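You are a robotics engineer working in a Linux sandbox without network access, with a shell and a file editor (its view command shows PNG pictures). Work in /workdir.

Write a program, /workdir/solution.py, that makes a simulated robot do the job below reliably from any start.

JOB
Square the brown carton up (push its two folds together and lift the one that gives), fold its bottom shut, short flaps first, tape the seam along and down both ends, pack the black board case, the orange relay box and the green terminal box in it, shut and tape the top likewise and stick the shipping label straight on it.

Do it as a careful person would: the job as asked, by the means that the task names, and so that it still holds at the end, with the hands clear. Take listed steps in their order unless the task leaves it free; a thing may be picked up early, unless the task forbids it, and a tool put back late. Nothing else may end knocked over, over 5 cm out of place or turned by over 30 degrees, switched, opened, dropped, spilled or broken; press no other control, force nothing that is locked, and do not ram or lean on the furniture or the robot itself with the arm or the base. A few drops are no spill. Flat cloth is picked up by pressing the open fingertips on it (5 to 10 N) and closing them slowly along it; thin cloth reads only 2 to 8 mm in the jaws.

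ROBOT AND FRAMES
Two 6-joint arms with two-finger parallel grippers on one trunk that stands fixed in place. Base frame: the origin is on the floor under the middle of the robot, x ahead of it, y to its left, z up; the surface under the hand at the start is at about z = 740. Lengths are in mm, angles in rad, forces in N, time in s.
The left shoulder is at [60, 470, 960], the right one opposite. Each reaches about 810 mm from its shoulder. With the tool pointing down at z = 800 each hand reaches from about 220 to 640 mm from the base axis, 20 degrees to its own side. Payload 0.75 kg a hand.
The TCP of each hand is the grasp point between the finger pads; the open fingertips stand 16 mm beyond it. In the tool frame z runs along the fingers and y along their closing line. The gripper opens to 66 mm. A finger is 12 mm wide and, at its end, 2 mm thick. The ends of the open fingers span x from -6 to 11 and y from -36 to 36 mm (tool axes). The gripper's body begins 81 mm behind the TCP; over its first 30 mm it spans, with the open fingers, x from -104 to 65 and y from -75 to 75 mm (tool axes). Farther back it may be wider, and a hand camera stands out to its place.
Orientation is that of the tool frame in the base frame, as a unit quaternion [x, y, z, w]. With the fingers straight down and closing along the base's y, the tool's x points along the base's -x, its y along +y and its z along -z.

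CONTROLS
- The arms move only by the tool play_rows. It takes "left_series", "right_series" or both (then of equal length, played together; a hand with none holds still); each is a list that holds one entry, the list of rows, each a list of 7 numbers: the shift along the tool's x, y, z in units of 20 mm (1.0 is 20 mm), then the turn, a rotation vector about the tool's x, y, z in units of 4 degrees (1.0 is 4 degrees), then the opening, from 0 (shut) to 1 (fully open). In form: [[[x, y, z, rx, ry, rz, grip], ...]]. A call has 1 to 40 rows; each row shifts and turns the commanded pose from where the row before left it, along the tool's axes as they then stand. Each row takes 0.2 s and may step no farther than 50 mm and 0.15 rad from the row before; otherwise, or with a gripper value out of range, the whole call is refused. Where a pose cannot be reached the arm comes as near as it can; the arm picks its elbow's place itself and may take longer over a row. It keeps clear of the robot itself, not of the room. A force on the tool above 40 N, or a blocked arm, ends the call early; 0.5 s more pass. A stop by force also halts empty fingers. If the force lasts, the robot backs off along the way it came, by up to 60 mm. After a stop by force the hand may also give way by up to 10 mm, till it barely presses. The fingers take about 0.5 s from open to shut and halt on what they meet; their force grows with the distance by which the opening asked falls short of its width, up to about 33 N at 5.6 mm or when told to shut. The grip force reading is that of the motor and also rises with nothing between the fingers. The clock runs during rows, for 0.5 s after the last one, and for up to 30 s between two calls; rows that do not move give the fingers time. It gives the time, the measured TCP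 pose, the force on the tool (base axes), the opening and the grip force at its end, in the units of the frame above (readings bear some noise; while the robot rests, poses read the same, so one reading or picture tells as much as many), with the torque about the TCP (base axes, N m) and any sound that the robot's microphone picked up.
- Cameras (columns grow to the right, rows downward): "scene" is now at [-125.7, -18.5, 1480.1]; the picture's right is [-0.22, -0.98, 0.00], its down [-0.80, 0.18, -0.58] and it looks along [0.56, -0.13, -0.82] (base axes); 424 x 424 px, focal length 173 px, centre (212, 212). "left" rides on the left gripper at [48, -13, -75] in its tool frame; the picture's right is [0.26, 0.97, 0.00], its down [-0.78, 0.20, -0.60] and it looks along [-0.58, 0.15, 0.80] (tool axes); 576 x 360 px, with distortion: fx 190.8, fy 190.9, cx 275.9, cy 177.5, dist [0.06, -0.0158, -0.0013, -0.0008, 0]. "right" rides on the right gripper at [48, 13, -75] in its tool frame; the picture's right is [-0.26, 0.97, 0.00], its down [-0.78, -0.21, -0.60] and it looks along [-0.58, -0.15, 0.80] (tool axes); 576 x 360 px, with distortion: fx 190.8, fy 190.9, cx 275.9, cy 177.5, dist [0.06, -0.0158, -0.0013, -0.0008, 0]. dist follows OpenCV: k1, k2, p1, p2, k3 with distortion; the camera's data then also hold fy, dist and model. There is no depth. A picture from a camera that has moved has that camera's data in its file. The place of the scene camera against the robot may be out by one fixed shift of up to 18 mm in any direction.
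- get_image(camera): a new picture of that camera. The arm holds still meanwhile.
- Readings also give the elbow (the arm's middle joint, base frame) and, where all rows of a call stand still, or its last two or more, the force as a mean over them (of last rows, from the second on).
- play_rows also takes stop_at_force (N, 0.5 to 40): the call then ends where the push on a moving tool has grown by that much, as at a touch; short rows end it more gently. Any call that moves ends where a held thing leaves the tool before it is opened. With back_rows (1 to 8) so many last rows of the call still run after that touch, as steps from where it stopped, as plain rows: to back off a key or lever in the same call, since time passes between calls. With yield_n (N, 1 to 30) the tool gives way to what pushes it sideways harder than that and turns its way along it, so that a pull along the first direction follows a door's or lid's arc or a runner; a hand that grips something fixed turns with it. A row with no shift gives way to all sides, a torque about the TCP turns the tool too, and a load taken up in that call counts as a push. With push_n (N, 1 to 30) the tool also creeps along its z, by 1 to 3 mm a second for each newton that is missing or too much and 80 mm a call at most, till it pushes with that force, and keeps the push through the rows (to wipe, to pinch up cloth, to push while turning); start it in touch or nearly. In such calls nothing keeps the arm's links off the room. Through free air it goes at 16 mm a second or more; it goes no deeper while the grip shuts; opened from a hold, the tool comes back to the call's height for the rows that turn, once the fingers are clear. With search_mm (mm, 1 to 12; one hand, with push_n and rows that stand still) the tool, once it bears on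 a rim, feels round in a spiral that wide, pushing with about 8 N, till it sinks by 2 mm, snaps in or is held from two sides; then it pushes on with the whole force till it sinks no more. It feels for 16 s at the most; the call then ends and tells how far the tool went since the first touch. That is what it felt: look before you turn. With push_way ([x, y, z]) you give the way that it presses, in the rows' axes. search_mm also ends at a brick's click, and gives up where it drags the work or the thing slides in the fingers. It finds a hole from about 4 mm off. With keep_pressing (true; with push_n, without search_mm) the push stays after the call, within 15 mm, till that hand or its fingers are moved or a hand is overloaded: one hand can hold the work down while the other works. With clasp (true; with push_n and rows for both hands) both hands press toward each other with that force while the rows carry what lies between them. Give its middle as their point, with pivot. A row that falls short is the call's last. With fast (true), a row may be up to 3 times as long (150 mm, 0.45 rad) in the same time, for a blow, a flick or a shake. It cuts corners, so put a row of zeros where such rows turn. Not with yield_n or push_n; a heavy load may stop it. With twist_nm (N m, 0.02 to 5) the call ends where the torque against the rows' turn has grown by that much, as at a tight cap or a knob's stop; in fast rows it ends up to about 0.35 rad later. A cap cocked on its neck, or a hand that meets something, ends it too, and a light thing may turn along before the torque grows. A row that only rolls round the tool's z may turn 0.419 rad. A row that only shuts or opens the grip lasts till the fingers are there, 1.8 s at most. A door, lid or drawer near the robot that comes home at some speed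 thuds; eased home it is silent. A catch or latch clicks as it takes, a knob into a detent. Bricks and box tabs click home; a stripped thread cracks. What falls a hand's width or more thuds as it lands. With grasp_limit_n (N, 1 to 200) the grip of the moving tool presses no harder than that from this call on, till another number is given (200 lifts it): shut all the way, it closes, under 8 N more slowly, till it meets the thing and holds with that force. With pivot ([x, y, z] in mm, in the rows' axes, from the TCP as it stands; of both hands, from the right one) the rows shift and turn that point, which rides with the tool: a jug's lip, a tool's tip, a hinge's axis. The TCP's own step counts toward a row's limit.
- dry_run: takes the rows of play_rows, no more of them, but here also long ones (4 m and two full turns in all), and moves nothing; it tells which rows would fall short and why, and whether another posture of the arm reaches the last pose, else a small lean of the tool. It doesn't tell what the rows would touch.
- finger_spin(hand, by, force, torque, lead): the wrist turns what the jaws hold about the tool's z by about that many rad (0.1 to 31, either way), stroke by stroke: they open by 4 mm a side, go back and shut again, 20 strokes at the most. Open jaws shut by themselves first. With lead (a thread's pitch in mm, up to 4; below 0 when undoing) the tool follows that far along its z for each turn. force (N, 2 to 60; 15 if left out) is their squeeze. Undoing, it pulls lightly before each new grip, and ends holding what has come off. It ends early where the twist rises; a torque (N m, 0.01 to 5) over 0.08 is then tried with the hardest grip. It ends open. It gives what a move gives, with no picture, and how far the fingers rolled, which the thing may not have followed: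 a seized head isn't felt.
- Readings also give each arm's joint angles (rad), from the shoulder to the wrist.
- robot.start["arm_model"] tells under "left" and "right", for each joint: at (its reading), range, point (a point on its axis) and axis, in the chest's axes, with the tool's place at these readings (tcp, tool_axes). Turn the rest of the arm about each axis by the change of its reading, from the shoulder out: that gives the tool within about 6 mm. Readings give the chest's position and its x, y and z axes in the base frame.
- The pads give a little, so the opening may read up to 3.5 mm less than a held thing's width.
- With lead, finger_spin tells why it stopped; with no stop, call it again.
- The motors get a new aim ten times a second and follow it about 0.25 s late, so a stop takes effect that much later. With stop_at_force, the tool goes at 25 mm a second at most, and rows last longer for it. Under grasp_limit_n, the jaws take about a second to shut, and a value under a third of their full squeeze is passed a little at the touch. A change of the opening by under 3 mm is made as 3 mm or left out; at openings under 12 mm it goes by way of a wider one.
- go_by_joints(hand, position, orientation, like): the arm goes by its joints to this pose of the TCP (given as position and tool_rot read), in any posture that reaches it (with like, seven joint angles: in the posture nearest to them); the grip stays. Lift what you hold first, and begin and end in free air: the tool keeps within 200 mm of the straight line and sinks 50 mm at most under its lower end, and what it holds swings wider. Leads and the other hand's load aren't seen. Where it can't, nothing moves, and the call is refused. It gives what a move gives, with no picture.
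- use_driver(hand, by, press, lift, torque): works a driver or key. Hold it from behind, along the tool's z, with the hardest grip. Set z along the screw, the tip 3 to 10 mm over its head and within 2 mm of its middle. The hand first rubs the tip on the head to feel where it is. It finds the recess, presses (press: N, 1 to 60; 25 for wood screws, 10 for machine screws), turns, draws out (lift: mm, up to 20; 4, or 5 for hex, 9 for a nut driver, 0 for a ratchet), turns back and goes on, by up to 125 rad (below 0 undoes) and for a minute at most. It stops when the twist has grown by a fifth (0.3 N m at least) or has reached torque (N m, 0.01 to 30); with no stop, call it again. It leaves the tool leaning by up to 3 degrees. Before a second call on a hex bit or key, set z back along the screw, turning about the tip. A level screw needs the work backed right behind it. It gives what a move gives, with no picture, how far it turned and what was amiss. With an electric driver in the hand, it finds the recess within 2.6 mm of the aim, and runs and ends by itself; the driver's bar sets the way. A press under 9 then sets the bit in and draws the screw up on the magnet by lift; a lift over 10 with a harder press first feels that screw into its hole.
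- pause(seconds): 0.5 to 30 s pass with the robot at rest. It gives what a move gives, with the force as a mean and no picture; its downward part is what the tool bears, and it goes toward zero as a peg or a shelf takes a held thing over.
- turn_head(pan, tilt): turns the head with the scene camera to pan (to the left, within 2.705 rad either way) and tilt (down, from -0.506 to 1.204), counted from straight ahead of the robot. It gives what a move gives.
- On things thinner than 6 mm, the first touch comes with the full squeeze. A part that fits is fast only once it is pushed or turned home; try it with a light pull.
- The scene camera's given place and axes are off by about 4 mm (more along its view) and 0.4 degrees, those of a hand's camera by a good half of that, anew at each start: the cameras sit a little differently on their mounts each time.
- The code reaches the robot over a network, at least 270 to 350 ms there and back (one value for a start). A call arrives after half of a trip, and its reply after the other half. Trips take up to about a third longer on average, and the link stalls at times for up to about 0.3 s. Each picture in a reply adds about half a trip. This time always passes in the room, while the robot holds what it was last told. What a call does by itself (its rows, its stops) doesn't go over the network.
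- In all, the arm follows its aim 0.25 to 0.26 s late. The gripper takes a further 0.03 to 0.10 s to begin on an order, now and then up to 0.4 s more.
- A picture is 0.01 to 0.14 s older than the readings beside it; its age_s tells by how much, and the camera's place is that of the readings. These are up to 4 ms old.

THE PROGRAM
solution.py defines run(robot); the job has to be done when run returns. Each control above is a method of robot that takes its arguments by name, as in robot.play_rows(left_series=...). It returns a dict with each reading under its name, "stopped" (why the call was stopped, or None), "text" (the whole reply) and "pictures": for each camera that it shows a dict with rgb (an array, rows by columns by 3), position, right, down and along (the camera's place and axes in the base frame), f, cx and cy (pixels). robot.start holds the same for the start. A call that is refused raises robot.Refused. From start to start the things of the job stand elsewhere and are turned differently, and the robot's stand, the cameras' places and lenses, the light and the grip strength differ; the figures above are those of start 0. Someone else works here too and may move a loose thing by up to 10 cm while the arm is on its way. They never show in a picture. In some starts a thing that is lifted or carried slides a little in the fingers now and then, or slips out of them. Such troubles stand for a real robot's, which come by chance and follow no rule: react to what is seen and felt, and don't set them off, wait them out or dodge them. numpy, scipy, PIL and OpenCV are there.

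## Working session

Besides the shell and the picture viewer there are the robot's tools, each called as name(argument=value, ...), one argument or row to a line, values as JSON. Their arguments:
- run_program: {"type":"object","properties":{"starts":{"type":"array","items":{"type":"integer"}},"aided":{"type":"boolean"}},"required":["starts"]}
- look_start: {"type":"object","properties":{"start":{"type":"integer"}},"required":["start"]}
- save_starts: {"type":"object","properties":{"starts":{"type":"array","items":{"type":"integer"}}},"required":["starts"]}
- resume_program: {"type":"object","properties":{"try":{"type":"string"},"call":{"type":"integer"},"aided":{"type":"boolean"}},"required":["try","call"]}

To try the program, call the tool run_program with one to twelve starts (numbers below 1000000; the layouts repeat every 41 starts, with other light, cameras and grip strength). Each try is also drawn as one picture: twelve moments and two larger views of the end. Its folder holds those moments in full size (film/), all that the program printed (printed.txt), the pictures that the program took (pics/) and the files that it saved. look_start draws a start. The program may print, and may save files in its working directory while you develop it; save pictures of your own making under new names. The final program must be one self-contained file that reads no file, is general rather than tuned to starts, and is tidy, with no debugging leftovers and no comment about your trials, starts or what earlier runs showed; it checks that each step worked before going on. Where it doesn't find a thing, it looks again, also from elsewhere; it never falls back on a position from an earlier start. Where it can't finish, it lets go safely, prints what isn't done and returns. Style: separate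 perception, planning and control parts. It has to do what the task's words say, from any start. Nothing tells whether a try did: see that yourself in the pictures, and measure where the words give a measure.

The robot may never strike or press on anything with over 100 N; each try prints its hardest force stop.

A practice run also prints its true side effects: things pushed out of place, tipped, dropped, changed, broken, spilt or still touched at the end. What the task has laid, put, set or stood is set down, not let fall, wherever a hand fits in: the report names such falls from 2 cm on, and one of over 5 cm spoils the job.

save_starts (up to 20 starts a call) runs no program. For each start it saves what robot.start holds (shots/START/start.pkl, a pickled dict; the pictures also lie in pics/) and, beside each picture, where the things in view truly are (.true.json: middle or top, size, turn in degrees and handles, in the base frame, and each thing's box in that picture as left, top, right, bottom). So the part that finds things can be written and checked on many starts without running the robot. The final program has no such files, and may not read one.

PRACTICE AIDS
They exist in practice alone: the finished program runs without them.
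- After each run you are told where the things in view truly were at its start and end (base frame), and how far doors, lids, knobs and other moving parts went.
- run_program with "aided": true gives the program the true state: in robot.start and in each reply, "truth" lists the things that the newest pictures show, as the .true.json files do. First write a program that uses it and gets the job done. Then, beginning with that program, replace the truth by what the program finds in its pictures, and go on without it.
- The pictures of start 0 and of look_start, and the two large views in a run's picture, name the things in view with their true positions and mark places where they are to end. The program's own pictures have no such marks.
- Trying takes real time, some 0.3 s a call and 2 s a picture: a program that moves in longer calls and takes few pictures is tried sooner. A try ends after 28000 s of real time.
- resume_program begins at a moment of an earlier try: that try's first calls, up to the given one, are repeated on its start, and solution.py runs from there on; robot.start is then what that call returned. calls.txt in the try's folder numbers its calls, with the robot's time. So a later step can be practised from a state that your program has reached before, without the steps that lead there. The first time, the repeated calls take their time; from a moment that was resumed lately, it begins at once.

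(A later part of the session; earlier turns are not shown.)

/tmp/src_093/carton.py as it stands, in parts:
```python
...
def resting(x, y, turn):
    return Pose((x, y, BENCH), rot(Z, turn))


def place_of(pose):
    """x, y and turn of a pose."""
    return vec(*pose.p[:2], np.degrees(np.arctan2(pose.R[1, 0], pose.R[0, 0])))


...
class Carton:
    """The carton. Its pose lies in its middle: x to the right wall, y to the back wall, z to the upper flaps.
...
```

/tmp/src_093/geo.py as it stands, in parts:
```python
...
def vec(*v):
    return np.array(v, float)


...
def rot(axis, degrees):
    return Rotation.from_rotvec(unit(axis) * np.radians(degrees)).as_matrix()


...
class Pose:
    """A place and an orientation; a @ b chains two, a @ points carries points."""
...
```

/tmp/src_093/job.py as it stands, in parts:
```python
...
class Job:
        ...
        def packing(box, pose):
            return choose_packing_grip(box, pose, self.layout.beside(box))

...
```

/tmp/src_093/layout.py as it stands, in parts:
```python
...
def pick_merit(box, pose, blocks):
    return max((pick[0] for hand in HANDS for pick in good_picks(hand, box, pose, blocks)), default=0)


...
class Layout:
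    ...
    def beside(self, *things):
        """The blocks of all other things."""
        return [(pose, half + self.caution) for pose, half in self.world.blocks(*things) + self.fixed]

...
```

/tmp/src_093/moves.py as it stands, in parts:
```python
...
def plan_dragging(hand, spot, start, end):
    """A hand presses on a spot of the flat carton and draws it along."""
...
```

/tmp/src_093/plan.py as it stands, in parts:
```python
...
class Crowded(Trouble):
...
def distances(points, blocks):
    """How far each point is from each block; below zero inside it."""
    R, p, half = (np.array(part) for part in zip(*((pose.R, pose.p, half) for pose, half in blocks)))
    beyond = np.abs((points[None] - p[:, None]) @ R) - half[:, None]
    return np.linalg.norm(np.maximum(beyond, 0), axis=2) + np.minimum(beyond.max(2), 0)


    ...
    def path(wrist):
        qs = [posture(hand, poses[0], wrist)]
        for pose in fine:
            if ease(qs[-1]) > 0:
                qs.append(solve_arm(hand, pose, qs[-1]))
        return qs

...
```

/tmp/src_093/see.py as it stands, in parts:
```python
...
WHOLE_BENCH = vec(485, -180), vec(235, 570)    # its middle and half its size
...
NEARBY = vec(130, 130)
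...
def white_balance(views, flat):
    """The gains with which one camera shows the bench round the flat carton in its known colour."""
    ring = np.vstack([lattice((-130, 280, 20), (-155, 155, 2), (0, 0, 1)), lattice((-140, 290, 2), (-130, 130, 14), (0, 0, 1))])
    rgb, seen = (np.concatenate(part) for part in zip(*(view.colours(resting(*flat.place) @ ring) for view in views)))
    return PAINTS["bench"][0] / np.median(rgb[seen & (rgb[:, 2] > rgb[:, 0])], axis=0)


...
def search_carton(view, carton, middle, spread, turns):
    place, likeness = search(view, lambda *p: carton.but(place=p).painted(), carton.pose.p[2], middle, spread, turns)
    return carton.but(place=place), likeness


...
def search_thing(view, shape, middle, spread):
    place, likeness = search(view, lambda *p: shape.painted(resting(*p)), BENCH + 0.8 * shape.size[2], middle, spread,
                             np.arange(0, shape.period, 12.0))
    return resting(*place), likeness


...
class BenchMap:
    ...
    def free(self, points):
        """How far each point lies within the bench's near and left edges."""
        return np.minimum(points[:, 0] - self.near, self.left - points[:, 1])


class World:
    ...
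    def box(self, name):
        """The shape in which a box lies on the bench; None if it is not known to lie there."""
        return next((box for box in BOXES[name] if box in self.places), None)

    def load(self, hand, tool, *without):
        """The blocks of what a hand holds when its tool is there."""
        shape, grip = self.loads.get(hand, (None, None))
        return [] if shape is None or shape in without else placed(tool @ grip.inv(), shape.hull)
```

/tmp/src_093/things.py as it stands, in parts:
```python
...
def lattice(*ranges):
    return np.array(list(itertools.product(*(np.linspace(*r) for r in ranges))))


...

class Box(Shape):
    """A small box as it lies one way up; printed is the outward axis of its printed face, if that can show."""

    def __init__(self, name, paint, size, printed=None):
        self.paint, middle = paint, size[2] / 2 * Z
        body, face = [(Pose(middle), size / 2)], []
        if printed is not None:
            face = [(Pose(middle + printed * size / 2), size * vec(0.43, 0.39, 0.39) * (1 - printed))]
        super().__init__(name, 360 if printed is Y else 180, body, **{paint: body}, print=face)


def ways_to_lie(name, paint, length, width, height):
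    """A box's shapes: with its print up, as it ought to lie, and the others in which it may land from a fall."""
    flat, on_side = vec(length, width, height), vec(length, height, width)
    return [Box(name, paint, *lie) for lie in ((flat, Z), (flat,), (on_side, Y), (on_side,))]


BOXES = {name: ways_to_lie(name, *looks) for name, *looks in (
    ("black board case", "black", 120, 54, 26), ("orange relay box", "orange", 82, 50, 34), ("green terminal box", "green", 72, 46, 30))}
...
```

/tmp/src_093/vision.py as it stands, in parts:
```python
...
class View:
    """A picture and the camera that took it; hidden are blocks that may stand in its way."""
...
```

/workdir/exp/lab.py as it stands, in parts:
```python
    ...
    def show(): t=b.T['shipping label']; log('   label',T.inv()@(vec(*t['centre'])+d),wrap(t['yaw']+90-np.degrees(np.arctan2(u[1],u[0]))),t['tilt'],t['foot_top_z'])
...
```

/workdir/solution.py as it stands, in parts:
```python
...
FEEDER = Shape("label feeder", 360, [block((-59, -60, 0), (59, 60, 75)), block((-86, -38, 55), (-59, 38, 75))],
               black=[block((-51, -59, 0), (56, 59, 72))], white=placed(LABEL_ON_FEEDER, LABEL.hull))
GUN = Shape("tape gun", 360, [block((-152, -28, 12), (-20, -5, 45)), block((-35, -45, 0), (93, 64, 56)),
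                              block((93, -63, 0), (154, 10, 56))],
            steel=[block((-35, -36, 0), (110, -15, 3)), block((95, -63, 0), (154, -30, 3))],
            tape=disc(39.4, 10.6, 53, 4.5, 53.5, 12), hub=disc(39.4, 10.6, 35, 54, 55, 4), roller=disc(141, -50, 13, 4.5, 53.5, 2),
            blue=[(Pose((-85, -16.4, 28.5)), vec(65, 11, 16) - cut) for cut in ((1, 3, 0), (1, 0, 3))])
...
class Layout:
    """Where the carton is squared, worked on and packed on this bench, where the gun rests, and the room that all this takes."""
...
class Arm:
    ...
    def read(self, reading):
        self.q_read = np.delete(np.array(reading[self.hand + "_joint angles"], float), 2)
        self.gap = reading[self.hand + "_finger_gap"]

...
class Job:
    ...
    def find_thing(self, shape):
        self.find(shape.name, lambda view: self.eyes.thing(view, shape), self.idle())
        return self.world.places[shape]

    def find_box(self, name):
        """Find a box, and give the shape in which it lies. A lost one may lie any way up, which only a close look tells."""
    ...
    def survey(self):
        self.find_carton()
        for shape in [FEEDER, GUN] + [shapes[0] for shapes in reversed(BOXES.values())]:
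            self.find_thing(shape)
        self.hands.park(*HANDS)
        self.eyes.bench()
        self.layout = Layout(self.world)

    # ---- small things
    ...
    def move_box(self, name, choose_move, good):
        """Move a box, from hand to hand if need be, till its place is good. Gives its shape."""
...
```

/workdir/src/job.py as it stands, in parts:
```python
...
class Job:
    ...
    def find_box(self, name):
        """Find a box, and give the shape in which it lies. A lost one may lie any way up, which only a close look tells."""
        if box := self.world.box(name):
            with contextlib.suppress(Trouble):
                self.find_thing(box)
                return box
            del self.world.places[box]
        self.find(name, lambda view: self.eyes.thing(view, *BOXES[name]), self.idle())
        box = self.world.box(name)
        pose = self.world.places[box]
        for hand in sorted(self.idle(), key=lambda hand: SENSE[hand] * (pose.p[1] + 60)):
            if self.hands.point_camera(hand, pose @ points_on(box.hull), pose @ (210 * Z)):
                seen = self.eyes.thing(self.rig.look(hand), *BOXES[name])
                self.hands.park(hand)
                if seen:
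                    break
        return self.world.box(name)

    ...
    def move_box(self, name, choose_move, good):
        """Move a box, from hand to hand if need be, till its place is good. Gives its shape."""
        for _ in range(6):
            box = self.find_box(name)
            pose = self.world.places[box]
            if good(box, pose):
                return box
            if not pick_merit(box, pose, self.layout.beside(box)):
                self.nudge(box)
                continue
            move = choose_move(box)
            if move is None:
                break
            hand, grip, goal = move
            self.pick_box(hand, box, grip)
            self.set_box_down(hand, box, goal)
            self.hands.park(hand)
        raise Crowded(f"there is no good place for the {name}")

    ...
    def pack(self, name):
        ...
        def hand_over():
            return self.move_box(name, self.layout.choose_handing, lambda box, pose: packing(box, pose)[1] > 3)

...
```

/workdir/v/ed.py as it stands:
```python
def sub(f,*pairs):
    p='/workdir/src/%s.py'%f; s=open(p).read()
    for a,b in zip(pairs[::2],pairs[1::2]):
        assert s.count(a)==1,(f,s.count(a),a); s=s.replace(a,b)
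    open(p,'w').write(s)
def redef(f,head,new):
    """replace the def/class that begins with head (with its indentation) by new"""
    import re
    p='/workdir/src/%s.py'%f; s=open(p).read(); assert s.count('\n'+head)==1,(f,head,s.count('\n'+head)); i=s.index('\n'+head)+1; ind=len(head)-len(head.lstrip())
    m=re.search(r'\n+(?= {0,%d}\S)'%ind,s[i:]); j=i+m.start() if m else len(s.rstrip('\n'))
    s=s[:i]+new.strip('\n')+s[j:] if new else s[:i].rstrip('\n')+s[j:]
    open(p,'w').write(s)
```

```bash
cd /workdir && grep -n "def choose_nudge" -A 26 src/layout.py | cut -c1-170; grep -n "def plan_push\|def plan_nudg\|def plan_shov" -A 12 src/*.py | cut -c1-170; sed -n 1,36p src/things.py | cut -c1-170; sed -n 1,59p src/eyes.py | cut -c1-170; grep -n "def pick_merit" -A 8 src/*.py | cut -c1-170; grep -n "def box(" -A 5 src/*.py; grep -n "def perform" -A 22 src/hands.py | cut -c1-170
```

```text
261:    def choose_nudge(self, box):
262-        """A stroke that drags a box, which no hand can take, to where one can; and the box's pose after it."""
263-        pose, blocks = self.world.places[box], self.beside(box)
264-        start, hull = place_of(pose), points_on(box.hull)
265-
266-        def merit(option):
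267-            hand, end, spot = option
268-            way = np.vstack([resting(*place) @ hull for place in np.linspace(start, end, 8)])
269-            yield 8 + 4 * (distances(way, blocks).min() - min(distances(pose @ hull, blocks).min(), 10))
270-            yield 18 + self.world.map.free(resting(*end) @ hull).min()
271-            plan = plan_dragging(hand, spot, start, end)
272-            path, room = follow_plan(hand, plan)
273-            yield min(100 * room, np.degrees(path[0][2]) - 35) if room > 0 else -1
274-            yield min(distances(sweep(plan), blocks).min(), clearances(hand, path[0], PALM_POINTS, blocks).min())
275-            yield pick_merit(box, resting(*end), blocks)
276-
277-        options = itertools.product(around(start, (-160, 60, 12), (-140, 140, 15), (0, 0, 1)), HANDS,
278-                                    box.size * lattice((-0.25, 0.25, 3), (0, 0, 1), (1, 1, 1))[[1, 0, 2]])
279-        (hand, end, spot), most = choose(((hand, end, spot) for end, hand, spot in options), merit, 7.5)
280-        if most <= 0:
281-            raise Trouble(f"no hand can take the {box.name}")
282-        return plan_dragging(hand, spot, start, end), resting(*end)
283-
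284-    def choose_move(self, box, places, wanted):
285-        """A hand, a grip and a goal for moving a box to the first free one of the places that is wanted; None if there is none."""
286-        pose, blocks = self.world.places[box], self.beside(box)
287-        picks = sorted(good_picks("left", box, pose, blocks) + good_picks("right", box, pose, blocks), key=lambda pick: -pick[0])
# ---------------------------------------------------------------- models: the other things
def block(low, high):
    """A block is the pose of its middle and half its size."""
    low, high = np.array(low, float), np.array(high, float)
    return Pose((low + high) / 2), (high - low) / 2


def disc(x, y, radius, low, high, count):
    """Blocks that together make an upright cylinder."""
    half = vec(radius, radius * np.tan(np.pi / 2 / count), (high - low) / 2)
    return [(Pose((x, y, (low + high) / 2), rot(Z, 180 * k / count)), half) for k in range(count)]


def placed(pose, blocks):
    return [(pose @ place, half) for place, half in blocks]


def lattice(*ranges):
    return np.array(list(itertools.product(*(np.linspace(*r) for r in ranges))))


def points_on(blocks, spacing=40):
    return np.vstack([pose @ lattice(*((-h, h, int(2 * h / spacing) + 2) for h in half)) for pose, half in blocks])


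class Shape:
    """A rigid thing: a few blocks that hold it, and its blocks by their paint. Its origin lies on the bench when it rests."""

    def __init__(self, name, period, hull, **parts):
        self.name, self.period, self.hull, self.parts = name, period, hull, parts
        self.size = np.ptp(points_on(hull), axis=0)

    def painted(self, pose):
        return {paint: placed(pose, blocks) for paint, blocks in self.parts.items()}


# ---------------------------------------------------------------- control: looking
class Eyes:
    """Takes pictures and keeps what is known of the bench up to date with them."""

    def __init__(self, rig, world):
        self.rig, self.world = rig, world

    def seeing(self, view, *wanted):
        """The view, knowing that the arms and all known things but the wanted ones may stand in its way."""
        view = copy.copy(view)
        view.hidden = self.world.blocks(*wanted)
        for hand, arm in self.rig.arms.items():
            view.hidden += finger_blocks(arm.pose, arm.gap) if hand == view.camera else arm_blocks(hand, arm.q, arm.gap)
            view.hidden += self.world.load(hand, arm.pose, *wanted)
        return view

    def views(self, cameras, *wanted):
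        return [self.seeing(self.rig.look(camera), *wanted) for camera in cameras]

    def flat_carton(self, view):
        """Search a view of the whole bench for the flat carton."""
        carton, likeness = search_carton(self.seeing(view, Carton), Carton(np.zeros(3)), *WHOLE_BENCH, np.arange(-180, 0, 8.0))
        if likeness > 0.55:
            self.world.carton = carton
        return likeness > 0.55

    def calibrate(self, views):
        """Learn the joints' zeros and the cameras' mounts and colours from views of the flat carton, and which way round it lies."""
        parts, flat, agreements = calibrate(views, self.world.carton)
        close = [view for view in views if view.camera != "scene"]
        if slot_darkness(close, other_way_round(flat)) > slot_darkness(close, flat):
            parts, flat, agreements = calibrate(views, other_way_round(flat))
        if np.percentile(agreements, 15) < 0.5:
            raise Trouble("the views of the flat carton do not agree")
        for camera, (zero, self.rig.mounts[camera]) in parts.items():
            self.rig.gains[camera] = self.rig.gains[camera] * white_balance([view for view in views if view.camera == camera], flat)
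            if camera in HANDS:
                self.rig.arms[camera].calibrate(zero)
        self.world.carton = flat

    def bench(self):
        self.world.map = BenchMap(*self.views(["scene"]), points_on(self.world.blocks(Carton)))

    def carton(self, view, guesses, give=5.0):
        """Find the carton in a view, near one of the states that it may be in; the first is the likeliest."""
        view = self.seeing(view, Carton)

        def fits():
            first, *others = (fit_carton([view], guess, give) for guess in guesses)
            yield max([first] + [fit for fit in others if fit[1] > first[1] + 0.04], key=lambda fit: fit[1])
            for guess in guesses:
                start, _ = search_carton(view, guess, guess.place[:2], NEARBY, guess.place[2] + np.arange(-48, 49, 8))
                yield fit_carton([view], start, give)

        (carton, _), agree = choose(fits(), lambda fit: fit[1], 0.72)
        if agree > 0.58:
            self.world.carton = carton
        return agree > 0.58

src/layout.py:116:def pick_merit(box, pose, blocks):
src/layout.py-117-    return max((pick[0] for hand in HANDS for pick in good_picks(hand, box, pose, blocks)), default=0)
src/layout.py-118-
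src/layout.py-119-
src/layout.py-120-def choose_packing_grip(box, pose, blocks):
src/layout.py-121-    """The grip for packing a box, and its merit; at best the hand leans away from the robot, as it does in the carton."""
src/layout.py-122-    away = 1 if pose.R[0, 0] > 0 else -1
src/layout.py-123-    return choose((packing_grip(box, end) for end in (away, -away)), lambda grip: grasp_merit("right", pose @ grip, blocks), 15)
src/layout.py-124-
src/see.py:167:    def box(self, name):
src/see.py-168-        """The shape in which a box lies on the bench; None if it is not known to lie there."""
src/see.py-169-        return next((box for box in BOXES[name] if box in self.places), None)
src/see.py-170-
src/see.py-171-    def load(self, hand, tool, *without):
src/see.py-172-        """The blocks of what a hand holds when its tool is there."""
45:    def perform(self, plan):
46-        for stage in plan:
47-            self.rig.move(**stage)
48-
49-    def run(self, plan):
50-        self.approach(plan)
51-        self.perform(plan[1:])
52-
53-    def point_camera(self, hand, points, eye):
54-        """Show some points to a free hand's camera, from near that eye; whether that can be done."""
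55-        q = viewpoint(hand, self.arms[hand].goal, points, eye, self.obstacles(hand))
56-        if q is not None:
57-            self.rig.move(**{hand: OPEN})
58-            self.travel(hand, q, rest=1)
59-        return q is not None
60-
61-    def back_off(self, hand, mm=60):
62-        """Stop pushing, open the fingers a little if they hold something, and draw the hand back."""
63-        arm = self.arms[hand]
64-        if arm.gap > arm.opening + 1:
65-            self.rig.move(**{hand: (arm.gap + 27, NO_PUSH)}, rest=1)
66-        self.world.loads.pop(hand, None)
67-        ways = ([arm.pose.backed(15 * share), arm.pose.backed(mm * share).shifted(mm * (1 - share) * Z)] for share in (1, 0.5, 0))
```

```bash
cd /workdir && cat v/lib.py | cut -c1-220 | head -40; grep -n "class View" -A 26 src/vision.py | cut -c1-170; grep -n "def look" -A 10 src/control.py | cut -c1-170; grep -n "def plan_dragging" -A 16 src/moves.py | cut -c1-170; grep -n "BOXES" src/*.py | cut -c1-170
```

```text
import sys; sys.path.insert(0,'/workdir/v')
from truth import truth
import pickle,glob,time,types
for _f in open('/workdir/src/ORDER').read().split()+['dev']: exec(compile(open('/workdir/src/%s.py'%_f).read(),_f,'exec'))
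def save(im,n='/workdir/v/a.png'): cv2.imwrite(n,im[:,:,::-1])
def start(s): return pickle.load(open(f'/workdir/shots/{s}/start.pkl','rb'))
def overlay(v,painted,k=1.5,reach=4,spacing=6.):
    k=k*(3 if v.camera=='scene' else 1); im=cv2.resize(v.rgb.clip(0,255).astype(np.uint8),None,fx=k,fy=k,interpolation=cv2.INTER_CUBIC); px=lambda u:tuple(int(round(x)) for x in (u+.5)*k-.5)
    pts=[]
    for paint in painted:
        o=Outline(painted,paint,v.pose.p,v.hidden,spacing)
        if not len(o.points): continue
        pts.append(o.points)
        for u in v.project(o.points[(o.points-v.pose.p)@v.pose.R[:,2]>10]): cv2.circle(im,px(u),1,(255,0,0),-1)
        if len(PAINTS[paint])>1:
            uv,_,f,_=find_edges(v,v.pose,o,reach)
            for u in uv[f]: cv2.circle(im,px(u),1,(0,255,0),-1)
    if v.camera=='scene':
        k0=k/3; W,H=int(576*k0),int(360*k0); c=px(v.project(np.vstack(pts).mean(0))) if pts else (W,H); x=int(np.clip(c[0]-W//2,0,im.shape[1]-W)); y=int(np.clip(c[1]-H//2,0,im.shape[0]-H)); im=im[y:y+H,x:x+W]
    return np.ascontiguousarray(im)
def tile(ims,cols,name='/workdir/v/a.png'):
    H=min(i.shape[0] for i in ims); W=min(i.shape[1] for i in ims); ims=[i[:H,:W] for i in ims]
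    while len(ims)%cols: ims.append(0*ims[0])
    save(np.vstack([np.hstack(ims[i:i+cols]) for i in range(0,len(ims),cols)]),name)
def looks(run,names=None,calls=None):
    """for each recorded look: (n, name, job as it was before, args, kwargs, truth); the job's robot replays the pictures"""
    pics={}
    for r in records(run):
        if r[0]=='start': start0=r[2]
        if r[0]=='call' and r[2]=='get_image': pics[r[1]]=r[2:]; pics.pop(r[1]-45,None)
        if r[0]=='eye' and (names is None or r[2] in names) and (calls is None or r[1] in calls):
            _,n,name,n0,args,before,after,view=r; a,k=loads(args); tap=Tap(None,start0,pics,n0-view); job=Job(tap); restore(job,before)
            if view: a[0]=job.rig.look(a[0])
            job.after=loads(after)[2]
            yield n,name,job,a,k,{t['name']:t for t in (pics[n][2].get('truth') or [])} if n in pics else {}
__all__=[k for k in list(globals()) if not k.startswith('__')]
14:class View:
15-    """A picture and the camera that took it; hidden are blocks that may stand in its way."""
16-
17-    def __init__(self, picture, mount=Pose(), arm=None, gain=np.ones(3)):
18-        self.rgb = cv2.GaussianBlur(np.minimum(picture["rgb"] * gain, 255 * gain.min()).astype(np.float32), (0, 0), 0.7)
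19-        self.focal = vec(picture["f"], picture.get("fy", picture["f"]))
20-        self.centre = vec(picture["cx"], picture["cy"])
21-        self.dist = np.array(picture.get("dist", np.zeros(5)), float)
22-        self.given = Pose(picture["position"], axes(picture["along"], x=np.array(picture["right"], float)))
23-        self.camera, self.pose, self.hidden = "scene", self.given @ mount, []
24-        if arm is not None:
25-            self.camera, self.q_read = arm.hand, arm.q_read
26-            self.on_tool = tool_pose(arm.hand, arm.q_read).inv() @ self.given
27-            self.pose = self.calibrated(arm.zero, mount)
28-
29-    def coarse(self):
30-        """The view at half its size, in which the soft edges of what is near the lens are sharp."""
31-        view = copy.copy(self)
32-        view.rgb, view.focal, view.centre = cv2.pyrDown(self.rgb), self.focal / 2, self.centre / 2
33-        return view
34-
35-    def calibrated(self, zero, mount):
36-        if self.camera == "scene":
37-            return self.given @ mount
38-        return tool_pose(self.camera, self.q_read + zero) @ self.on_tool @ mount
39-
40-    def project(self, points, pose=None):
94:    def look(self, camera):
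95-        picture = self.call("get_image", camera=camera)["pictures"][camera]
96-        return View(picture, self.mounts[camera], self.arms.get(camera), self.gains[camera])
97-
98-    def play(self, paths, rest=0):
99-        """Run equally long lists of (joint angles, opening, push), easing into the end, and rest for some rows."""
100-        aims = [[(self.arms[hand].command(q, push), opening) for q, opening, push in path] for hand, path in paths.items()]
101-        arms, steps, rows = [self.arms[hand] for hand in paths], list(zip(*aims)), {hand: [] for hand in paths}
102-        for step in steps:
103-            size = np.max([vec(*arm.aim.gap(pose)) / (48, 8.2) for arm, (pose, _) in zip(arms, step)])
104-            shares = [1 / left for left in range(int(size) + 1, 0, -1)]
31:def plan_dragging(hand, spot, start, end):
32-    """A hand presses on a spot of the flat carton and draws it along."""
33-    first, last = (resting(*place) @ spot for place in (start, end))
34-    home = LEVEL * (SHOULDER[hand] - (first + last) / 2)
35-    R = axes(leaning(unit(home), np.interp(np.linalg.norm(home), (420, 620), (15, 42))), x=SENSE[hand] * np.cross(home, Z))
36-    way = [fingertips(resting(*place) @ spot, R, -Z) for place in np.linspace(start, end, 5)]
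37-    return [{hand: (way[0].shifted(70 * Z), 0)}, {hand: [way[0].shifted(14 * Z), way[0], -8 * Z], "pace": 8},
38-            {hand: way[1:], "pace": 10}, {hand: [NO_PUSH, way[-1].shifted(70 * Z)], "pace": 12}]
39-
40-
41-def together(plans):
42-    return [functools.reduce(dict.__or__, stages) for stages in zip(*plans)]
43-
44-
45-def squared(carton):
46-    """What squaring makes of a lying carton."""
47-    return carton.but(place=place_of(resting(*carton.place) @ Pose(np.interp(carton.angle, (15, 75), (40, 0)) * X)), angle=88)
src/dev.py:4:SHAPES={s.name:s for s in (FEEDER,GUN,LABEL)}|{n+'+'*i:s for n,ss in BOXES.items() for i,s in enumerate(ss)}
src/dev.py:112:            shs=[a for a in args if isinstance(a,Shape)]; sh=([s for s in shs if s in W.places]+shs)[0]; p=W.places.get(sh); n=TRUE_NAME.get(sh,sh.name); o
src/job.py:23:                 ("open it wide", self.open_wide)] + [(f"pack the {name}", functools.partial(self.pack, name)) for name in BOXES]
src/job.py:97:        self.find(name, lambda view: self.eyes.thing(view, *BOXES[name]), self.idle())
src/job.py:102:                seen = self.eyes.thing(self.rig.look(hand), *BOXES[name])
src/job.py:153:        for shape in [FEEDER, GUN] + [shapes[0] for shapes in reversed(BOXES.values())]:
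src/job.py:214:        for name in sorted(filter(self.world.box, BOXES), key=lambda name: -self.world.places[self.world.box(name)].p[1]):
src/job.py:511:        if not self.is_packed(name) and self.eyes.thing(self.rig.look("scene"), *BOXES[name]):
src/job.py:518:                and self.eyes.share("right", inside, BOXES[name][0].paint) > 0.02)
src/layout.py:6:ROOM_FOR_BOXES = 420                           # the bench that is wanted left of the flat carton's place
src/layout.py:133:        narrow = np.clip(ROOM_FOR_BOXES + FLAT_SPOT[1] - world.map.left, 0, 60)
src/moves.py:8:SLOTS = dict(zip(BOXES, ((-66, -22), (66, 22), (0, 0))))     # where along the carton a box goes, and the hand's lean there
src/see.py:169:        return next((box for box in BOXES[name] if box in self.places), None)
src/things.py:54:BOXES = {name: ways_to_lie(name, *looks) for name, *looks in (
```

```bash
cd /workdir && python3 - <<'EOF'
import sys; sys.path.insert(0,'v')
from ed import *
redef('things','class Box(','''class Box(Shape):
    """A small box as it lies one way up; printed is the outward axis of its printed face, if that can show.

    With a tilt, which is a rotation, it leans on something."""

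    def __init__(self, name, paint, size, printed=None, tilt=None):
        self.paint, self.leans = paint, tilt is not None
        R = tilt if self.leans else np.eye(3)
        middle = Pose(np.abs(R[2]) @ size / 2 * Z, R)
        body, face = [(middle, size / 2)], []
        if printed is not None:
            face = [(middle @ Pose(printed * size / 2), size * vec(0.43, 0.39, 0.39) * (1 - printed))]
        super().__init__(name, 360 if printed is Y or self.leans else 180, body, **{paint: body}, print=face)
''')
sub('things',"""    return [Box(name, paint, *lie) for lie in ((flat, Z), (flat,), (on_side, Y), (on_side,))]""",
"""    lies = (flat, Z), (flat,), (on_side, Y), (on_side,), (flat, Z, rot(X, 35)), (flat, Z, rot(Y, 22))
    return [Box(name, paint, *lie) for lie in lies]""")
EOF
sed -n 37,62p src/things.py
cat > v/lean.py <<'EOF'
import sys; sys.path.insert(0,'/workdir/v')
from lib import *
import json
def pic(run,n):
    f=glob.glob('runs/%s/pics/%03d_*.png'%(run,n))[0]; p=json.load(open(f[:-4]+'.json')); p['rgb']=cv2.imread(f)[:,:,::-1]; return p,f
run='093_start414'
p,_=pic(run,7); v=View(p); c,l=search_carton(v,Carton(np.zeros(3)),*WHOLE_BENCH,np.arange(-180,0,8.0)); g=white_balance([v],c); print(l,g)
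for n,name,at in [(440,'orange relay box',(310,100)),(1127,'orange relay box',(310,100)),(1161,'orange relay box',(310,100)),(440,'green terminal box',(378,93)),(440,'black board case',(395,218)),(449,'orange relay box',(310,100)),(488,'orange relay box',(310,100)),(488,'black board case',(395,218)),(452,'green terminal box',(378,93))]:
    p,f=pic(run,n); v=View(p,gain=g if 'scene' in f else np.ones(3)); t=time.time()
    r=[search_thing(v,s,vec(*at),NEARBY) for s in BOXES[name]]
    print(n,name[:6],' '.join('%.2f'%x[1] for x in r),np.round(place_of(max(r,key=lambda x:x[1])[0])),'%.1fs'%(time.time()-t))
EOF
python3 v/lean.py
```

```text
class Box(Shape):
    """A small box as it lies one way up; printed is the outward axis of its printed face, if that can show.

    With a tilt, which is a rotation, it leans on something."""

    def __init__(self, name, paint, size, printed=None, tilt=None):
        self.paint, self.leans = paint, tilt is not None
        R = tilt if self.leans else np.eye(3)
        middle = Pose(np.abs(R[2]) @ size / 2 * Z, R)
        body, face = [(middle, size / 2)], []
        if printed is not None:
            face = [(middle @ Pose(printed * size / 2), size * vec(0.43, 0.39, 0.39) * (1 - printed))]
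        super().__init__(name, 360 if printed is Y or self.leans else 180, body, **{paint: body}, print=face)


def ways_to_lie(name, paint, length, width, height):
    """A box's shapes: with its print up, as it ought to lie, and the others in which it may land from a fall."""
    flat, on_side = vec(length, width, height), vec(length, height, width)
    lies = (flat, Z), (flat,), (on_side, Y), (on_side,), (flat, Z, rot(X, 35)), (flat, Z, rot(Y, 22))
    return [Box(name, paint, *lie) for lie in lies]


BOXES = {name: ways_to_lie(name, *looks) for name, *looks in (
    ("black board case", "black", 120, 54, 26), ("orange relay box", "orange", 82, 50, 34), ("green terminal box", "green", 72, 46, 30))}
LABEL = Shape("shipping label", 180, [block((-57, -38, 0), (57, 38, 0))], white=[block((-57, -38, 0), (57, 38, 0))])
LABEL_ON_FEEDER = Pose((-27, 0, 74.5))         # x runs from the label's free end into the feeder
0.8697432 [1.  0.9 0.9]
440 orange 0.58 0.54 0.66 0.63 0.84 0.55 [ 300.  125. -148.] 2.1s
1127 orange 0.58 0.54 0.66 0.64 0.84 0.55 [ 300.  125. -148.] 2.0s
1161 orange 0.88 0.45 0.51 0.50 0.74 0.80 [308. 115.  45.] 2.0s
440 green  0.77 0.38 0.59 0.48 0.72 0.77 [378. 200.  65.] 2.0s
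440 black  0.90 0.46 0.64 0.45 0.66 0.79 [390. 218.  63.] 2.3s
449 orange 0.55 0.67 0.73 0.74 0.84 0.58 [ 302.  132. -148.] 2.0s
488 orange 0.41 0.52 0.77 0.76 0.82 0.48 [ 310.  118. -145.] 1.9s
488 black  0.83 0.64 0.65 0.64 0.61 0.51 [395. 211.  65.] 2.1s
452 green  0.75 0.29 0.42 0.43 0.69 0.66 [364.  93.   6.] 1.8s
```

```bash
cd /workdir && python3 - <<'EOF'
import sys; sys.path.insert(0,'v')
from ed import *
redef('things','class Box(','''class Box(Shape):
    """A small box as it lies one way up; printed is the outward axis of its printed face, if that can show.

    With a roll about its length, it leans on something."""

    def __init__(self, name, paint, size, printed=None, roll=0):
        R = rot(X, roll)
        middle = Pose(R[2] @ size / 2 * Z, R)
        self.paint, self.leans, self.crown = paint, roll > 0, middle.p + size[2] / 2 / R[2, 2] * Z
        body, face = [(middle, size / 2)], []
        if printed is not None:
            face = [(middle @ Pose(printed * size / 2), size * vec(0.43, 0.39, 0.39) * (1 - printed))]
        super().__init__(name, 360 if printed is Y or self.leans else 180, body, **{paint: body}, print=face)
''')
sub('things',"""    lies = (flat, Z), (flat,), (on_side, Y), (on_side,), (flat, Z, rot(X, 35)), (flat, Z, rot(Y, 22))
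    return [Box(name, paint, *lie) for lie in lies]""",
"""    return [Box(name, paint, *lie) for lie in ((flat, Z), (flat,), (on_side, Y), (on_side,), (flat, Z, 35))]""")
sub('layout','''"""A stroke that drags a box, which no hand can take, to where one can; and the box's pose after it."""''',
'''"""A stroke that drags a box, which leans or which no hand can take, to where one can; and the box's pose after it."""''',
"""            yield 18 + self.world.map.free(resting(*end) @ hull).min()
            plan = plan_dragging(hand, spot, start, end)""",
"""            yield 18 + self.world.map.free(resting(*end) @ hull).min()
            if box.leans:
                yield distances(resting(*end) @ hull, blocks).min() - 20
            plan = plan_dragging(hand, spot, start, end)""",
"            yield pick_merit(box, resting(*end), blocks)","            yield pick_merit(BOXES[box.name][0] if box.leans else box, resting(*end), blocks)",
"""                                    box.size * lattice((-0.25, 0.25, 3), (0, 0, 1), (1, 1, 1))[[1, 0, 2]])""",
"""                                    [box.crown + share * box.size[0] * X for share in (0, -0.25, 0.25)])""")
sub('job',"""        if box := self.world.box(name):
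            with""","""        if (box := self.world.box(name)) and not box.leans:
            with""",
"            if not pick_merit(box, pose, self.layout.beside(box)):","            if box.leans or not pick_merit(box, pose, self.layout.beside(box)):",
"lambda box, pose: packing(box, pose)[1] > 3)","lambda box, pose: not box.leans and packing(box, pose)[1] > 3)")
EOF
diff -r src /tmp/src_093; ./mk stop=3
```

```text
diff -r src/job.py /tmp/src_093/job.py
92c92
<         if (box := self.world.box(name)) and not box.leans:
---
>         if box := self.world.box(name):
198c198
<             if box.leans or not pick_merit(box, pose, self.layout.beside(box)):
---
>             if not pick_merit(box, pose, self.layout.beside(box)):
496c496
<             return self.move_box(name, self.layout.choose_handing, lambda box, pose: not box.leans and packing(box, pose)[1] > 3)
---
>             return self.move_box(name, self.layout.choose_handing, lambda box, pose: packing(box, pose)[1] > 3)
diff -r src/layout.py /tmp/src_093/layout.py
262c262
<         """A stroke that drags a box, which leans or which no hand can take, to where one can; and the box's pose after it."""
---
>         """A stroke that drags a box, which no hand can take, to where one can; and the box's pose after it."""
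271,272d270
<             if box.leans:
<                 yield distances(resting(*end) @ hull, blocks).min() - 20
277c275
<             yield pick_merit(BOXES[box.name][0] if box.leans else box, resting(*end), blocks)
---
>             yield pick_merit(box, resting(*end), blocks)
280c278
<                                     [box.crown + share * box.size[0] * X for share in (0, -0.25, 0.25)])
---
>                                     box.size * lattice((-0.25, 0.25, 3), (0, 0, 1), (1, 1, 1))[[1, 0, 2]])
diff -r src/things.py /tmp/src_093/things.py
38c38
<     """A small box as it lies one way up; printed is the outward axis of its printed face, if that can show.
---
>     """A small box as it lies one way up; printed is the outward axis of its printed face, if that can show."""
40,46c40,42
<     With a roll about its length, it leans on something."""
< 
<     def __init__(self, name, paint, size, printed=None, roll=0):
<         R = rot(X, roll)
<         middle = Pose(R[2] @ size / 2 * Z, R)
<         self.paint, self.leans, self.crown = paint, roll > 0, middle.p + size[2] / 2 / R[2, 2] * Z
<         body, face = [(middle, size / 2)], []
---
>     def __init__(self, name, paint, size, printed=None):
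>         self.paint, middle = paint, size[2] / 2 * Z
>         body, face = [(Pose(middle), size / 2)], []
48,49c44,45
<             face = [(middle @ Pose(printed * size / 2), size * vec(0.43, 0.39, 0.39) * (1 - printed))]
<         super().__init__(name, 360 if printed is Y or self.leans else 180, body, **{paint: body}, print=face)
---
>             face = [(Pose(middle + printed * size / 2), size * vec(0.43, 0.39, 0.39) * (1 - printed))]
>         super().__init__(name, 360 if printed is Y else 180, body, **{paint: body}, print=face)
55c51
<     return [Box(name, paint, *lie) for lie in ((flat, Z), (flat,), (on_side, Y), (on_side,), (flat, Z, 35))]
---
>     return [Box(name, paint, *lie) for lie in ((flat, Z), (flat,), (on_side, Y), (on_side,))]
15:46:05 2886 lines
```

run_program(
  starts=[414],
  aided=true,
)

```text
start 414: the program ran to its end; ended at 374 s after 150 calls; force stops 0; side effects: none; picture: runs/094_start414/film.png
truly, at the start (base frame, mm): black board case middle [395.0, 218.0, 753.0], turned -117.0 degrees; brown carton inside top [454.0, -114.0, 818.0], turned -99.0 degrees; orange relay box middle [318.0, -19.0, 757.0], turned 74.0 degrees; green terminal box middle [378.0, 93.0, 755.0], turned -177.0 degrees; shipping label middle [510.0, 86.0, 815.0], turned -101.0 degrees; brown carton front bottom flap middle [411.0, -107.0, 742.0], turned to 0.0 degrees (shut 90.0, open 0.0); brown carton left bottom flap middle [420.0, -73.0, 748.0], turned to 0.0 degrees (shut 90.0, open 0.0); brown carton back bottom flap middle [386.0, -255.0, 751.0], turned to 0.0 degrees (shut 90.0, open 0.0); brown carton left wall middle [502.0, -87.0, 748.0], turned to 2.0 degrees (shut 90.0, open 0.0); brown carton back wall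 middle [471.0, -269.0, 751.0], turned to 178.0 degrees (shut 90.0, open 0.0); brown carton left top flap middle [583.0, -100.0, 748.0], turned to 0.0 degrees (shut 90.0, open 0.0); brown carton front top flap middle [581.0, -136.0, 742.0], turned to 0.0 degrees (shut 90.0, open 0.0); label feeder middle [536.0, 81.0, 777.0], turned -101.0 degrees; brown carton back top flap middle [556.0, -283.0, 751.0], turned to 0.0 degrees (shut 90.0, open 0.0)
truly, at the end (base frame, mm): black board case middle [395.0, 218.0, 753.0], turned -117.0 degrees; orange relay box middle [297.0, 148.0, 757.0], turned 31.0 degrees; green terminal box middle [378.0, 93.0, 755.0], turned -177.0 degrees; shipping label middle [510.0, 86.0, 815.0], turned -101.0 degrees; brown carton back wall middle [432.0, -240.0, 895.0], turned to 94.1 degrees (shut 90.0, open 0.0); brown carton back top flap middle [512.0, -208.0, 895.0], turned to 0.0 degrees (shut 90.0, open 0.0); brown carton back bottom flap middle [352.0, -273.0, 895.0], turned to 0.0 degrees (shut 90.0, open 0.0); brown carton right wall middle [472.0, -339.0, 818.0], turned to 85.9 degrees (shut 90.0, open 0.0); brown carton right top flap middle [549.0, -308.0, 818.0], turned to 0.0 degrees (shut 90.0, open 0.0); brown carton right bottom flap middle [396.0, -370.0, 818.0], turned to 0.1 degrees (shut 90.0, open 0.0); brown carton left wall middle [388.0, -132.0, 819.0], turned to 85.9 degrees (shut 90.0, open 0.0); brown carton front bottom flap middle [348.0, -263.0, 742.0], turned to 0.1 degrees (shut 90.0, open 0.0); brown carton left top flap middle [464.0, -101.0, 819.0], turned to 0.0 degrees (shut 90.0, open 0.0); brown carton left bottom flap middle [312.0, -163.0, 819.0], turned to 0.3 degrees (shut 90.0, open 0.0);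 carton leaflet middle [748.0, -160.0, 873.0], turned -95.0 degrees; blue tape gun middle [457.0, -639.0, 769.0], turned -9.0 degrees
truly, parts that move: brown carton front bottom flap turns from 90 (shut) to 0 (open) degrees: 0 at the start, -0.2 to 0.1 on the way, 0.1 at the end; brown carton left bottom flap turns from 90 (shut) to 0 (open) degrees: 0 at the start, 0 to 0.6 on the way, 0.3 at the end; brown carton back bottom flap turns from 90 (shut) to 0 (open) degrees: 0 at the start, 0 to 0 on the way, 0 at the end; brown carton left wall turns from 90 (shut) to 0 (open) degrees: 2 at the start, 2 to 135 on the way, 85.9 at the end; brown carton back wall turns from 90 (shut) to 0 (open) degrees: 178 at the start, 45 to 178 on the way, 94.1 at the end; brown carton left top flap turns from 90 (shut) to 0 (open) degrees: 0 at the start, 0 to 0 on the way, 0 at the end; brown carton front top flap turns from 90 (shut) to 0 (open) degrees: 0 at the start, 0 to 0 on the way, 0 at the end; brown carton back top flap turns from 90 (shut) to 0 (open) degrees: 0 at the start, 0 to 0 on the way, 0 at the end
```

```bash
cd /workdir && ./lg 94_414 50 112 2>/dev/null | grep -v "auto pic" | cut -c1-170; sed -n 58,130p runs/093_start414/calls.txt | awk '{printf "%s:%s:%s ", $1,$2,substr($4,1,4)}'; echo; cat runs/093_start414/calls.txt | wc -l; grep -n "resume\|RESUME" src/dev.py mk | cut -c1-260
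```

```text
15:53:09
== 094_start414
#50 scene
*50 carton ly (500 -120 -99) a2 (0 -0 0 -0) f0.99 f0.99 f0.99 f0.44 f0.42 f0.99 f0.51 f0.47
#51 scene
*51 carton ly (500 -120 -99) a2 (0 -0 0 -0) f0.99
#52 scene
*52 thing tape(440 -581 15) s0.92 f0.91
#53 scene
*53 thing black(400 219 62) err(5 1 -1) s0.92 f0.55
#54 scene
*54 thing green(382 95 3) err(4 2 0) s0.93 f0.46
#55 scene
*55 thing orange(324 -18 74) err(6 1 -0) s0.92 f0.76
#56 L(325 503 1268) e(-2 1 -1)0
#57 L(324 -15 832) e(-0 1 1)0
#58 left
*58 closely orange(322 -19 74) err(4 -0 -0) f0.99
#59 L(323 -16 831) e(1 1 0)0
#60 L(322 -17 795) e(-1 0 1)0
#61 L(322 -16 791) e(-1 1 -3)1
#62 L(325 -20 797) e(2 -3 3)1
#63 L(321 -15 792) e(-2 2 -2)1
#64 L(321 -14 763) e(-2 3 -3)1
#65 L(321 -15 763) e(-1 3 -3)1 g49.4
#66 L(323 -15 816) e(0 2 -0)0 F(3 -3 -8) g49.4 |orange (319 -20 810) y74 t1
#67 L(303 150 816) e(1 -1 -0)0 g49.4 |orange (297 147 810) y31 t0
#68 L(302 151 778) e(0 -0 0)0 g49.4 |orange (297 148 773) y30 t1
#69 L(303 151 767) e(1 -0 1)0 g49.4 |orange (297 148 760) y30 t1
#70 L(303 151 767) e(1 -0 1)0 |orange (297 148 757) y31 t0
#71 L(303 152 832) e(1 1 1)0
#72 L(324 497 1270) e(0 1 2)0
#73 scene
*73 thing orange(303 151 31) err(6 3 -0) s0.87 f0.81
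#74 L(324 497 1271) e(0 0 3)0
#75 L(401 -113 831) e(1 2 0)0
#76 R(325 -491 1270) e(-2 -0 -1)0
#77 R(504 -367 833) e(0 0 -0)0
#78 scene
*78 carton ly (500 -120 -100) a2 (0 -0 0 -0) err(4 1 -0 -1) a2 f0.96
#79 L(401 -118 765) e(1 -3 4)1 F(-7 12 18) R(505 -368 763) e(1 -1 1)1 F(-1 -1 12) |carton (497 -123 745) y-99 t2
#80 L(385 -162 765) e(27 11 5)3 F(-6 19 16) R(527 -389 766) e(5 -0 3)1 F(-1 -0 9) |carton (477 -149 743) y-89 t1
#84 L(356 -174 832) e(-2 -1 2)0 R(524 -389 835) e(3 -1 2)0
#85 L(325 495 1269) e(1 -1 2)0
#86 R(323 -497 1267) e(-1 -0 -0)0
#87 scene
*87 carton ly (470 -149 -87) a2 (0 -0 0 -0) f0.98
#88 scene
*88 thing tape(440 -581 15) s0.92 f0.93
#89 scene
*89 thing black(400 219 63) err(5 1 0) s0.92 f0.50
#90 scene
*90 thing orange(303 151 31) err(6 3 -0) s0.87 f0.89
#91 scene
*91 thing green(382 95 2) err(4 2 -1) s0.92 f0.50
#92 L(420 -106 832) e(2 1 2)0
#93 R(481 -393 835) e(0 -1 2)0
#94 R(481 -390 832) e(1 1 -1)0
#95 L(418 -108 829) e(0 0 -1)0
#96 scene
*96 carton ly (471 -150 -87) a2 (0 -0 0 -0) f0.99
#97 L(419 -110 765) e(1 -2 5)1 F(-7 10 16) R(481 -390 763) e(-0 1 0)0 F(-5 -1 16)
#98 L(379 -150 761) e(34 16 1)3 F(-2 18 15) R(500 -408 767) e(8 7 5)1 F(-1 1 14)
#102 L(344 -169 833) e(-1 -2 3)1 R(493 -414 832) e(0 1 -1)0
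#103 L(325 496 1269) e(1 -0 1)0
#104 R(324 -497 1268) e(0 -0 0)0
#105 scene
*105 carton ly (414 -186 -68) a2 (0 -0 0 -0) f0.98
#106 scene
*106 thing tape(440 -581 15) s0.92 f0.91
#107 scene
*107 thing tape(440 -581 15) s0.92 f0.91
#108 R(323 -497 1270) e(-1 -1 2)0
#109 R(390 -611 829) e(-1 -0 -1)0 |black (515 -940 746) y-90 t90
#110 right
*110 closely tape(443 -580 15) err(4 0 -0) f0.77
#111 R(394 -610 830) e(-0 0 -0)0
#112 R(394 -611 768) e(-0 -0 -0)0
58:155.9:play 59:156.2:get_ 60:157.9:play 61:160.0:play 62:162.2:play 63:163.9:play 64:166.2:play 65:169.8:play 66:172.4:play 67:175.1:play 68:182.9:play 69:184.0:go_b 70:185.9:play 71:186.2:get_ 72:193.2:get_ 73:201.2:play 74:210.3:play 75:212.6:play 76:212.9:get_ 77:228.1:play 78:230.1:play 79:231.5:play 80:235.9:play 81:236.3:get_ 82:249.4:play 83:251.1:play 84:257.2:play 85:258.7:play 86:263.0:play 87:264.5:play 88:266.0:play 89:266.3:get_ 90:270.4:play 91:273.2:play 92:276.3:play 93:282.8:play 94:287.3:play 95:287.6:get_ 96:288.6:get_ 97:290.1:get_ 98:291.0:get_ 99:294.3:get_ 100:298.7:play 101:307.6:play 102:309.8:play 103:310.2:get_ 104:314.2:play 105:321.7:play 106:322.2:get_ 107:326.6:play 108:333.1:play 109:333.5:get_ 110:340.2:play 111:341.9:play 112:346.8:play 113:347.1:get_ 114:351.2:play 115:354.5:play 116:354.9:get_ 117:358.9:play 118:362.0:play 119:362.3:get_ 120:369.1:play 121:369.4:get_ 122:376.3:get_ 123:383.8:play 124:392.7:play 125:395.0:play 126:395.4:get_ 127:410.7:play 128:412.7:play 129:414.0:play 130:418.5:play 
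1584
src/dev.py:31:    """all records of a run, with those of the runs it was resumed from"""
mk:11:        args=',%r,%s,%s'%(d,a[1],a[2] if len(a)>2 else n); print('resume',d,'call',a[2] if len(a)>2 else n)
```

```bash
cd /workdir && grep -n "robot.start\|\.start\[" src/*.py | cut -c1-200; ./mk stop=2; python3 - <<'EOF'
s=open('solution.py').read()
a="""        for shape in [FEEDER, GUN] + [shapes[0] for shapes in reversed(BOXES.values())]:
            self.find_thing(shape)
"""
b="""        for shape in [FEEDER, GUN, BOXES["green terminal box"][0], BOXES["black board case"][0]]:
            self.find_thing(shape)
        print("leans", self.find_box("orange relay box").leans)
"""
assert a in s; s=s.replace(a,b)
a="""        self.layout = Layout(self.world)
"""
b=a+"""        box = self.move_box("orange relay box", lambda box: None, lambda box, pose: not box.leans and pick_merit(box, pose, self.layout.beside(box)))
        print("now", BOXES["orange relay box"].index(box), place_of(self.world.places[box]))
"""
assert s.count(a)==1; s=s.replace(a,b); open('solution.py','w').write(s)
EOF
```

```text
src/control.py:73:        self.arms = {hand: Arm(hand, robot.start) for hand in HANDS}
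src/dev.py:45:    def __init__(s,robot,start,old={},n=0):
src/dev.py:46:        s.robot,s.start,s.old,s.n=robot,start,old,n; s.Refused=robot.Refused if robot else RuntimeError
src/dev.py:148:        tap=Tap(robot,start,old,n); tap.put('parent',n,run)
src/dev.py:149:    else: tap=Tap(robot,robot.start); tap.put('start',0,robot.start)
15:53:30 2886 lines
```

resume_program(
  try="093_start414",
  call=94,
  aided=true,
)

```text
start 414: the program ran to its end; ended at 792 s after 167 calls; force stops 0; side effects: none; picture: runs/095_start414/film.png
truly, at the start (base frame, mm): black board case middle [395.0, 218.0, 753.0], turned -117.0 degrees; brown carton inside top [454.0, -114.0, 818.0], turned -99.0 degrees; orange relay box middle [318.0, -19.0, 757.0], turned 74.0 degrees; green terminal box middle [378.0, 93.0, 755.0], turned -177.0 degrees; shipping label middle [510.0, 86.0, 815.0], turned -101.0 degrees; brown carton front bottom flap middle [411.0, -107.0, 742.0], turned to 0.0 degrees (shut 90.0, open 0.0); brown carton left bottom flap middle [420.0, -73.0, 748.0], turned to 0.0 degrees (shut 90.0, open 0.0); brown carton back bottom flap middle [386.0, -255.0, 751.0], turned to 0.0 degrees (shut 90.0, open 0.0); brown carton left wall middle [502.0, -87.0, 748.0], turned to 2.0 degrees (shut 90.0, open 0.0); brown carton back wall middle [471.0, -269.0, 751.0], turned to 178.0 degrees (shut 90.0, open 0.0); brown carton left top flap middle [583.0, -100.0, 748.0], turned to 0.0 degrees (shut 90.0, open 0.0); brown carton front top flap middle [581.0, -136.0, 742.0], turned to 0.0 degrees (shut 90.0, open 0.0); label feeder middle [536.0, 81.0, 777.0], turned -101.0 degrees; brown carton back top flap middle [556.0, -283.0, 751.0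], turned to 0.0 degrees (shut 90.0, open 0.0)
truly, at the end (base frame, mm): brown carton middle [463.0, -148.0, 742.0], turned -86.0 degrees; black board case middle [395.0, 218.0, 753.0], turned -117.0 degrees; brown carton inside top [421.0, -151.0, 819.0], turned -86.0 degrees; orange relay box middle [311.0, 118.0, 757.0], turned 41.0 degrees; green terminal box middle [381.0, 90.0, 755.0], turned -176.0 degrees; shipping label middle [510.0, 86.0, 815.0], turned -101.0 degrees
truly, parts that move: brown carton front bottom flap turns from 90 (shut) to 0 (open) degrees: 0 at the start, -0.2 to 0 on the way, -0.1 at the end; brown carton left bottom flap turns from 90 (shut) to 0 (open) degrees: 0 at the start, 0 to 0.6 on the way, 0.4 at the end; brown carton back bottom flap turns from 90 (shut) to 0 (open) degrees: 0 at the start, 0 to 0 on the way, 0 at the end; brown carton left wall turns from 90 (shut) to 0 (open) degrees: 2 at the start, 2 to 2 on the way, 2 at the end; brown carton back wall turns from 90 (shut) to 0 (open) degrees: 178 at the start, 178 to 178 on the way, 178 at the end; brown carton left top flap turns from 90 (shut) to 0 (open) degrees: 0 at the start, 0 to 0 on the way, 0 at the end; brown carton front top flap turns from 90 (shut) to 0 (open) degrees: 0 at the start, 0 to 0 on the way, 0 at the end; brown carton back top flap turns from 90 (shut) to 0 (open) degrees: 0 at the start, 0 to 0 on the way, 0 at the end
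```

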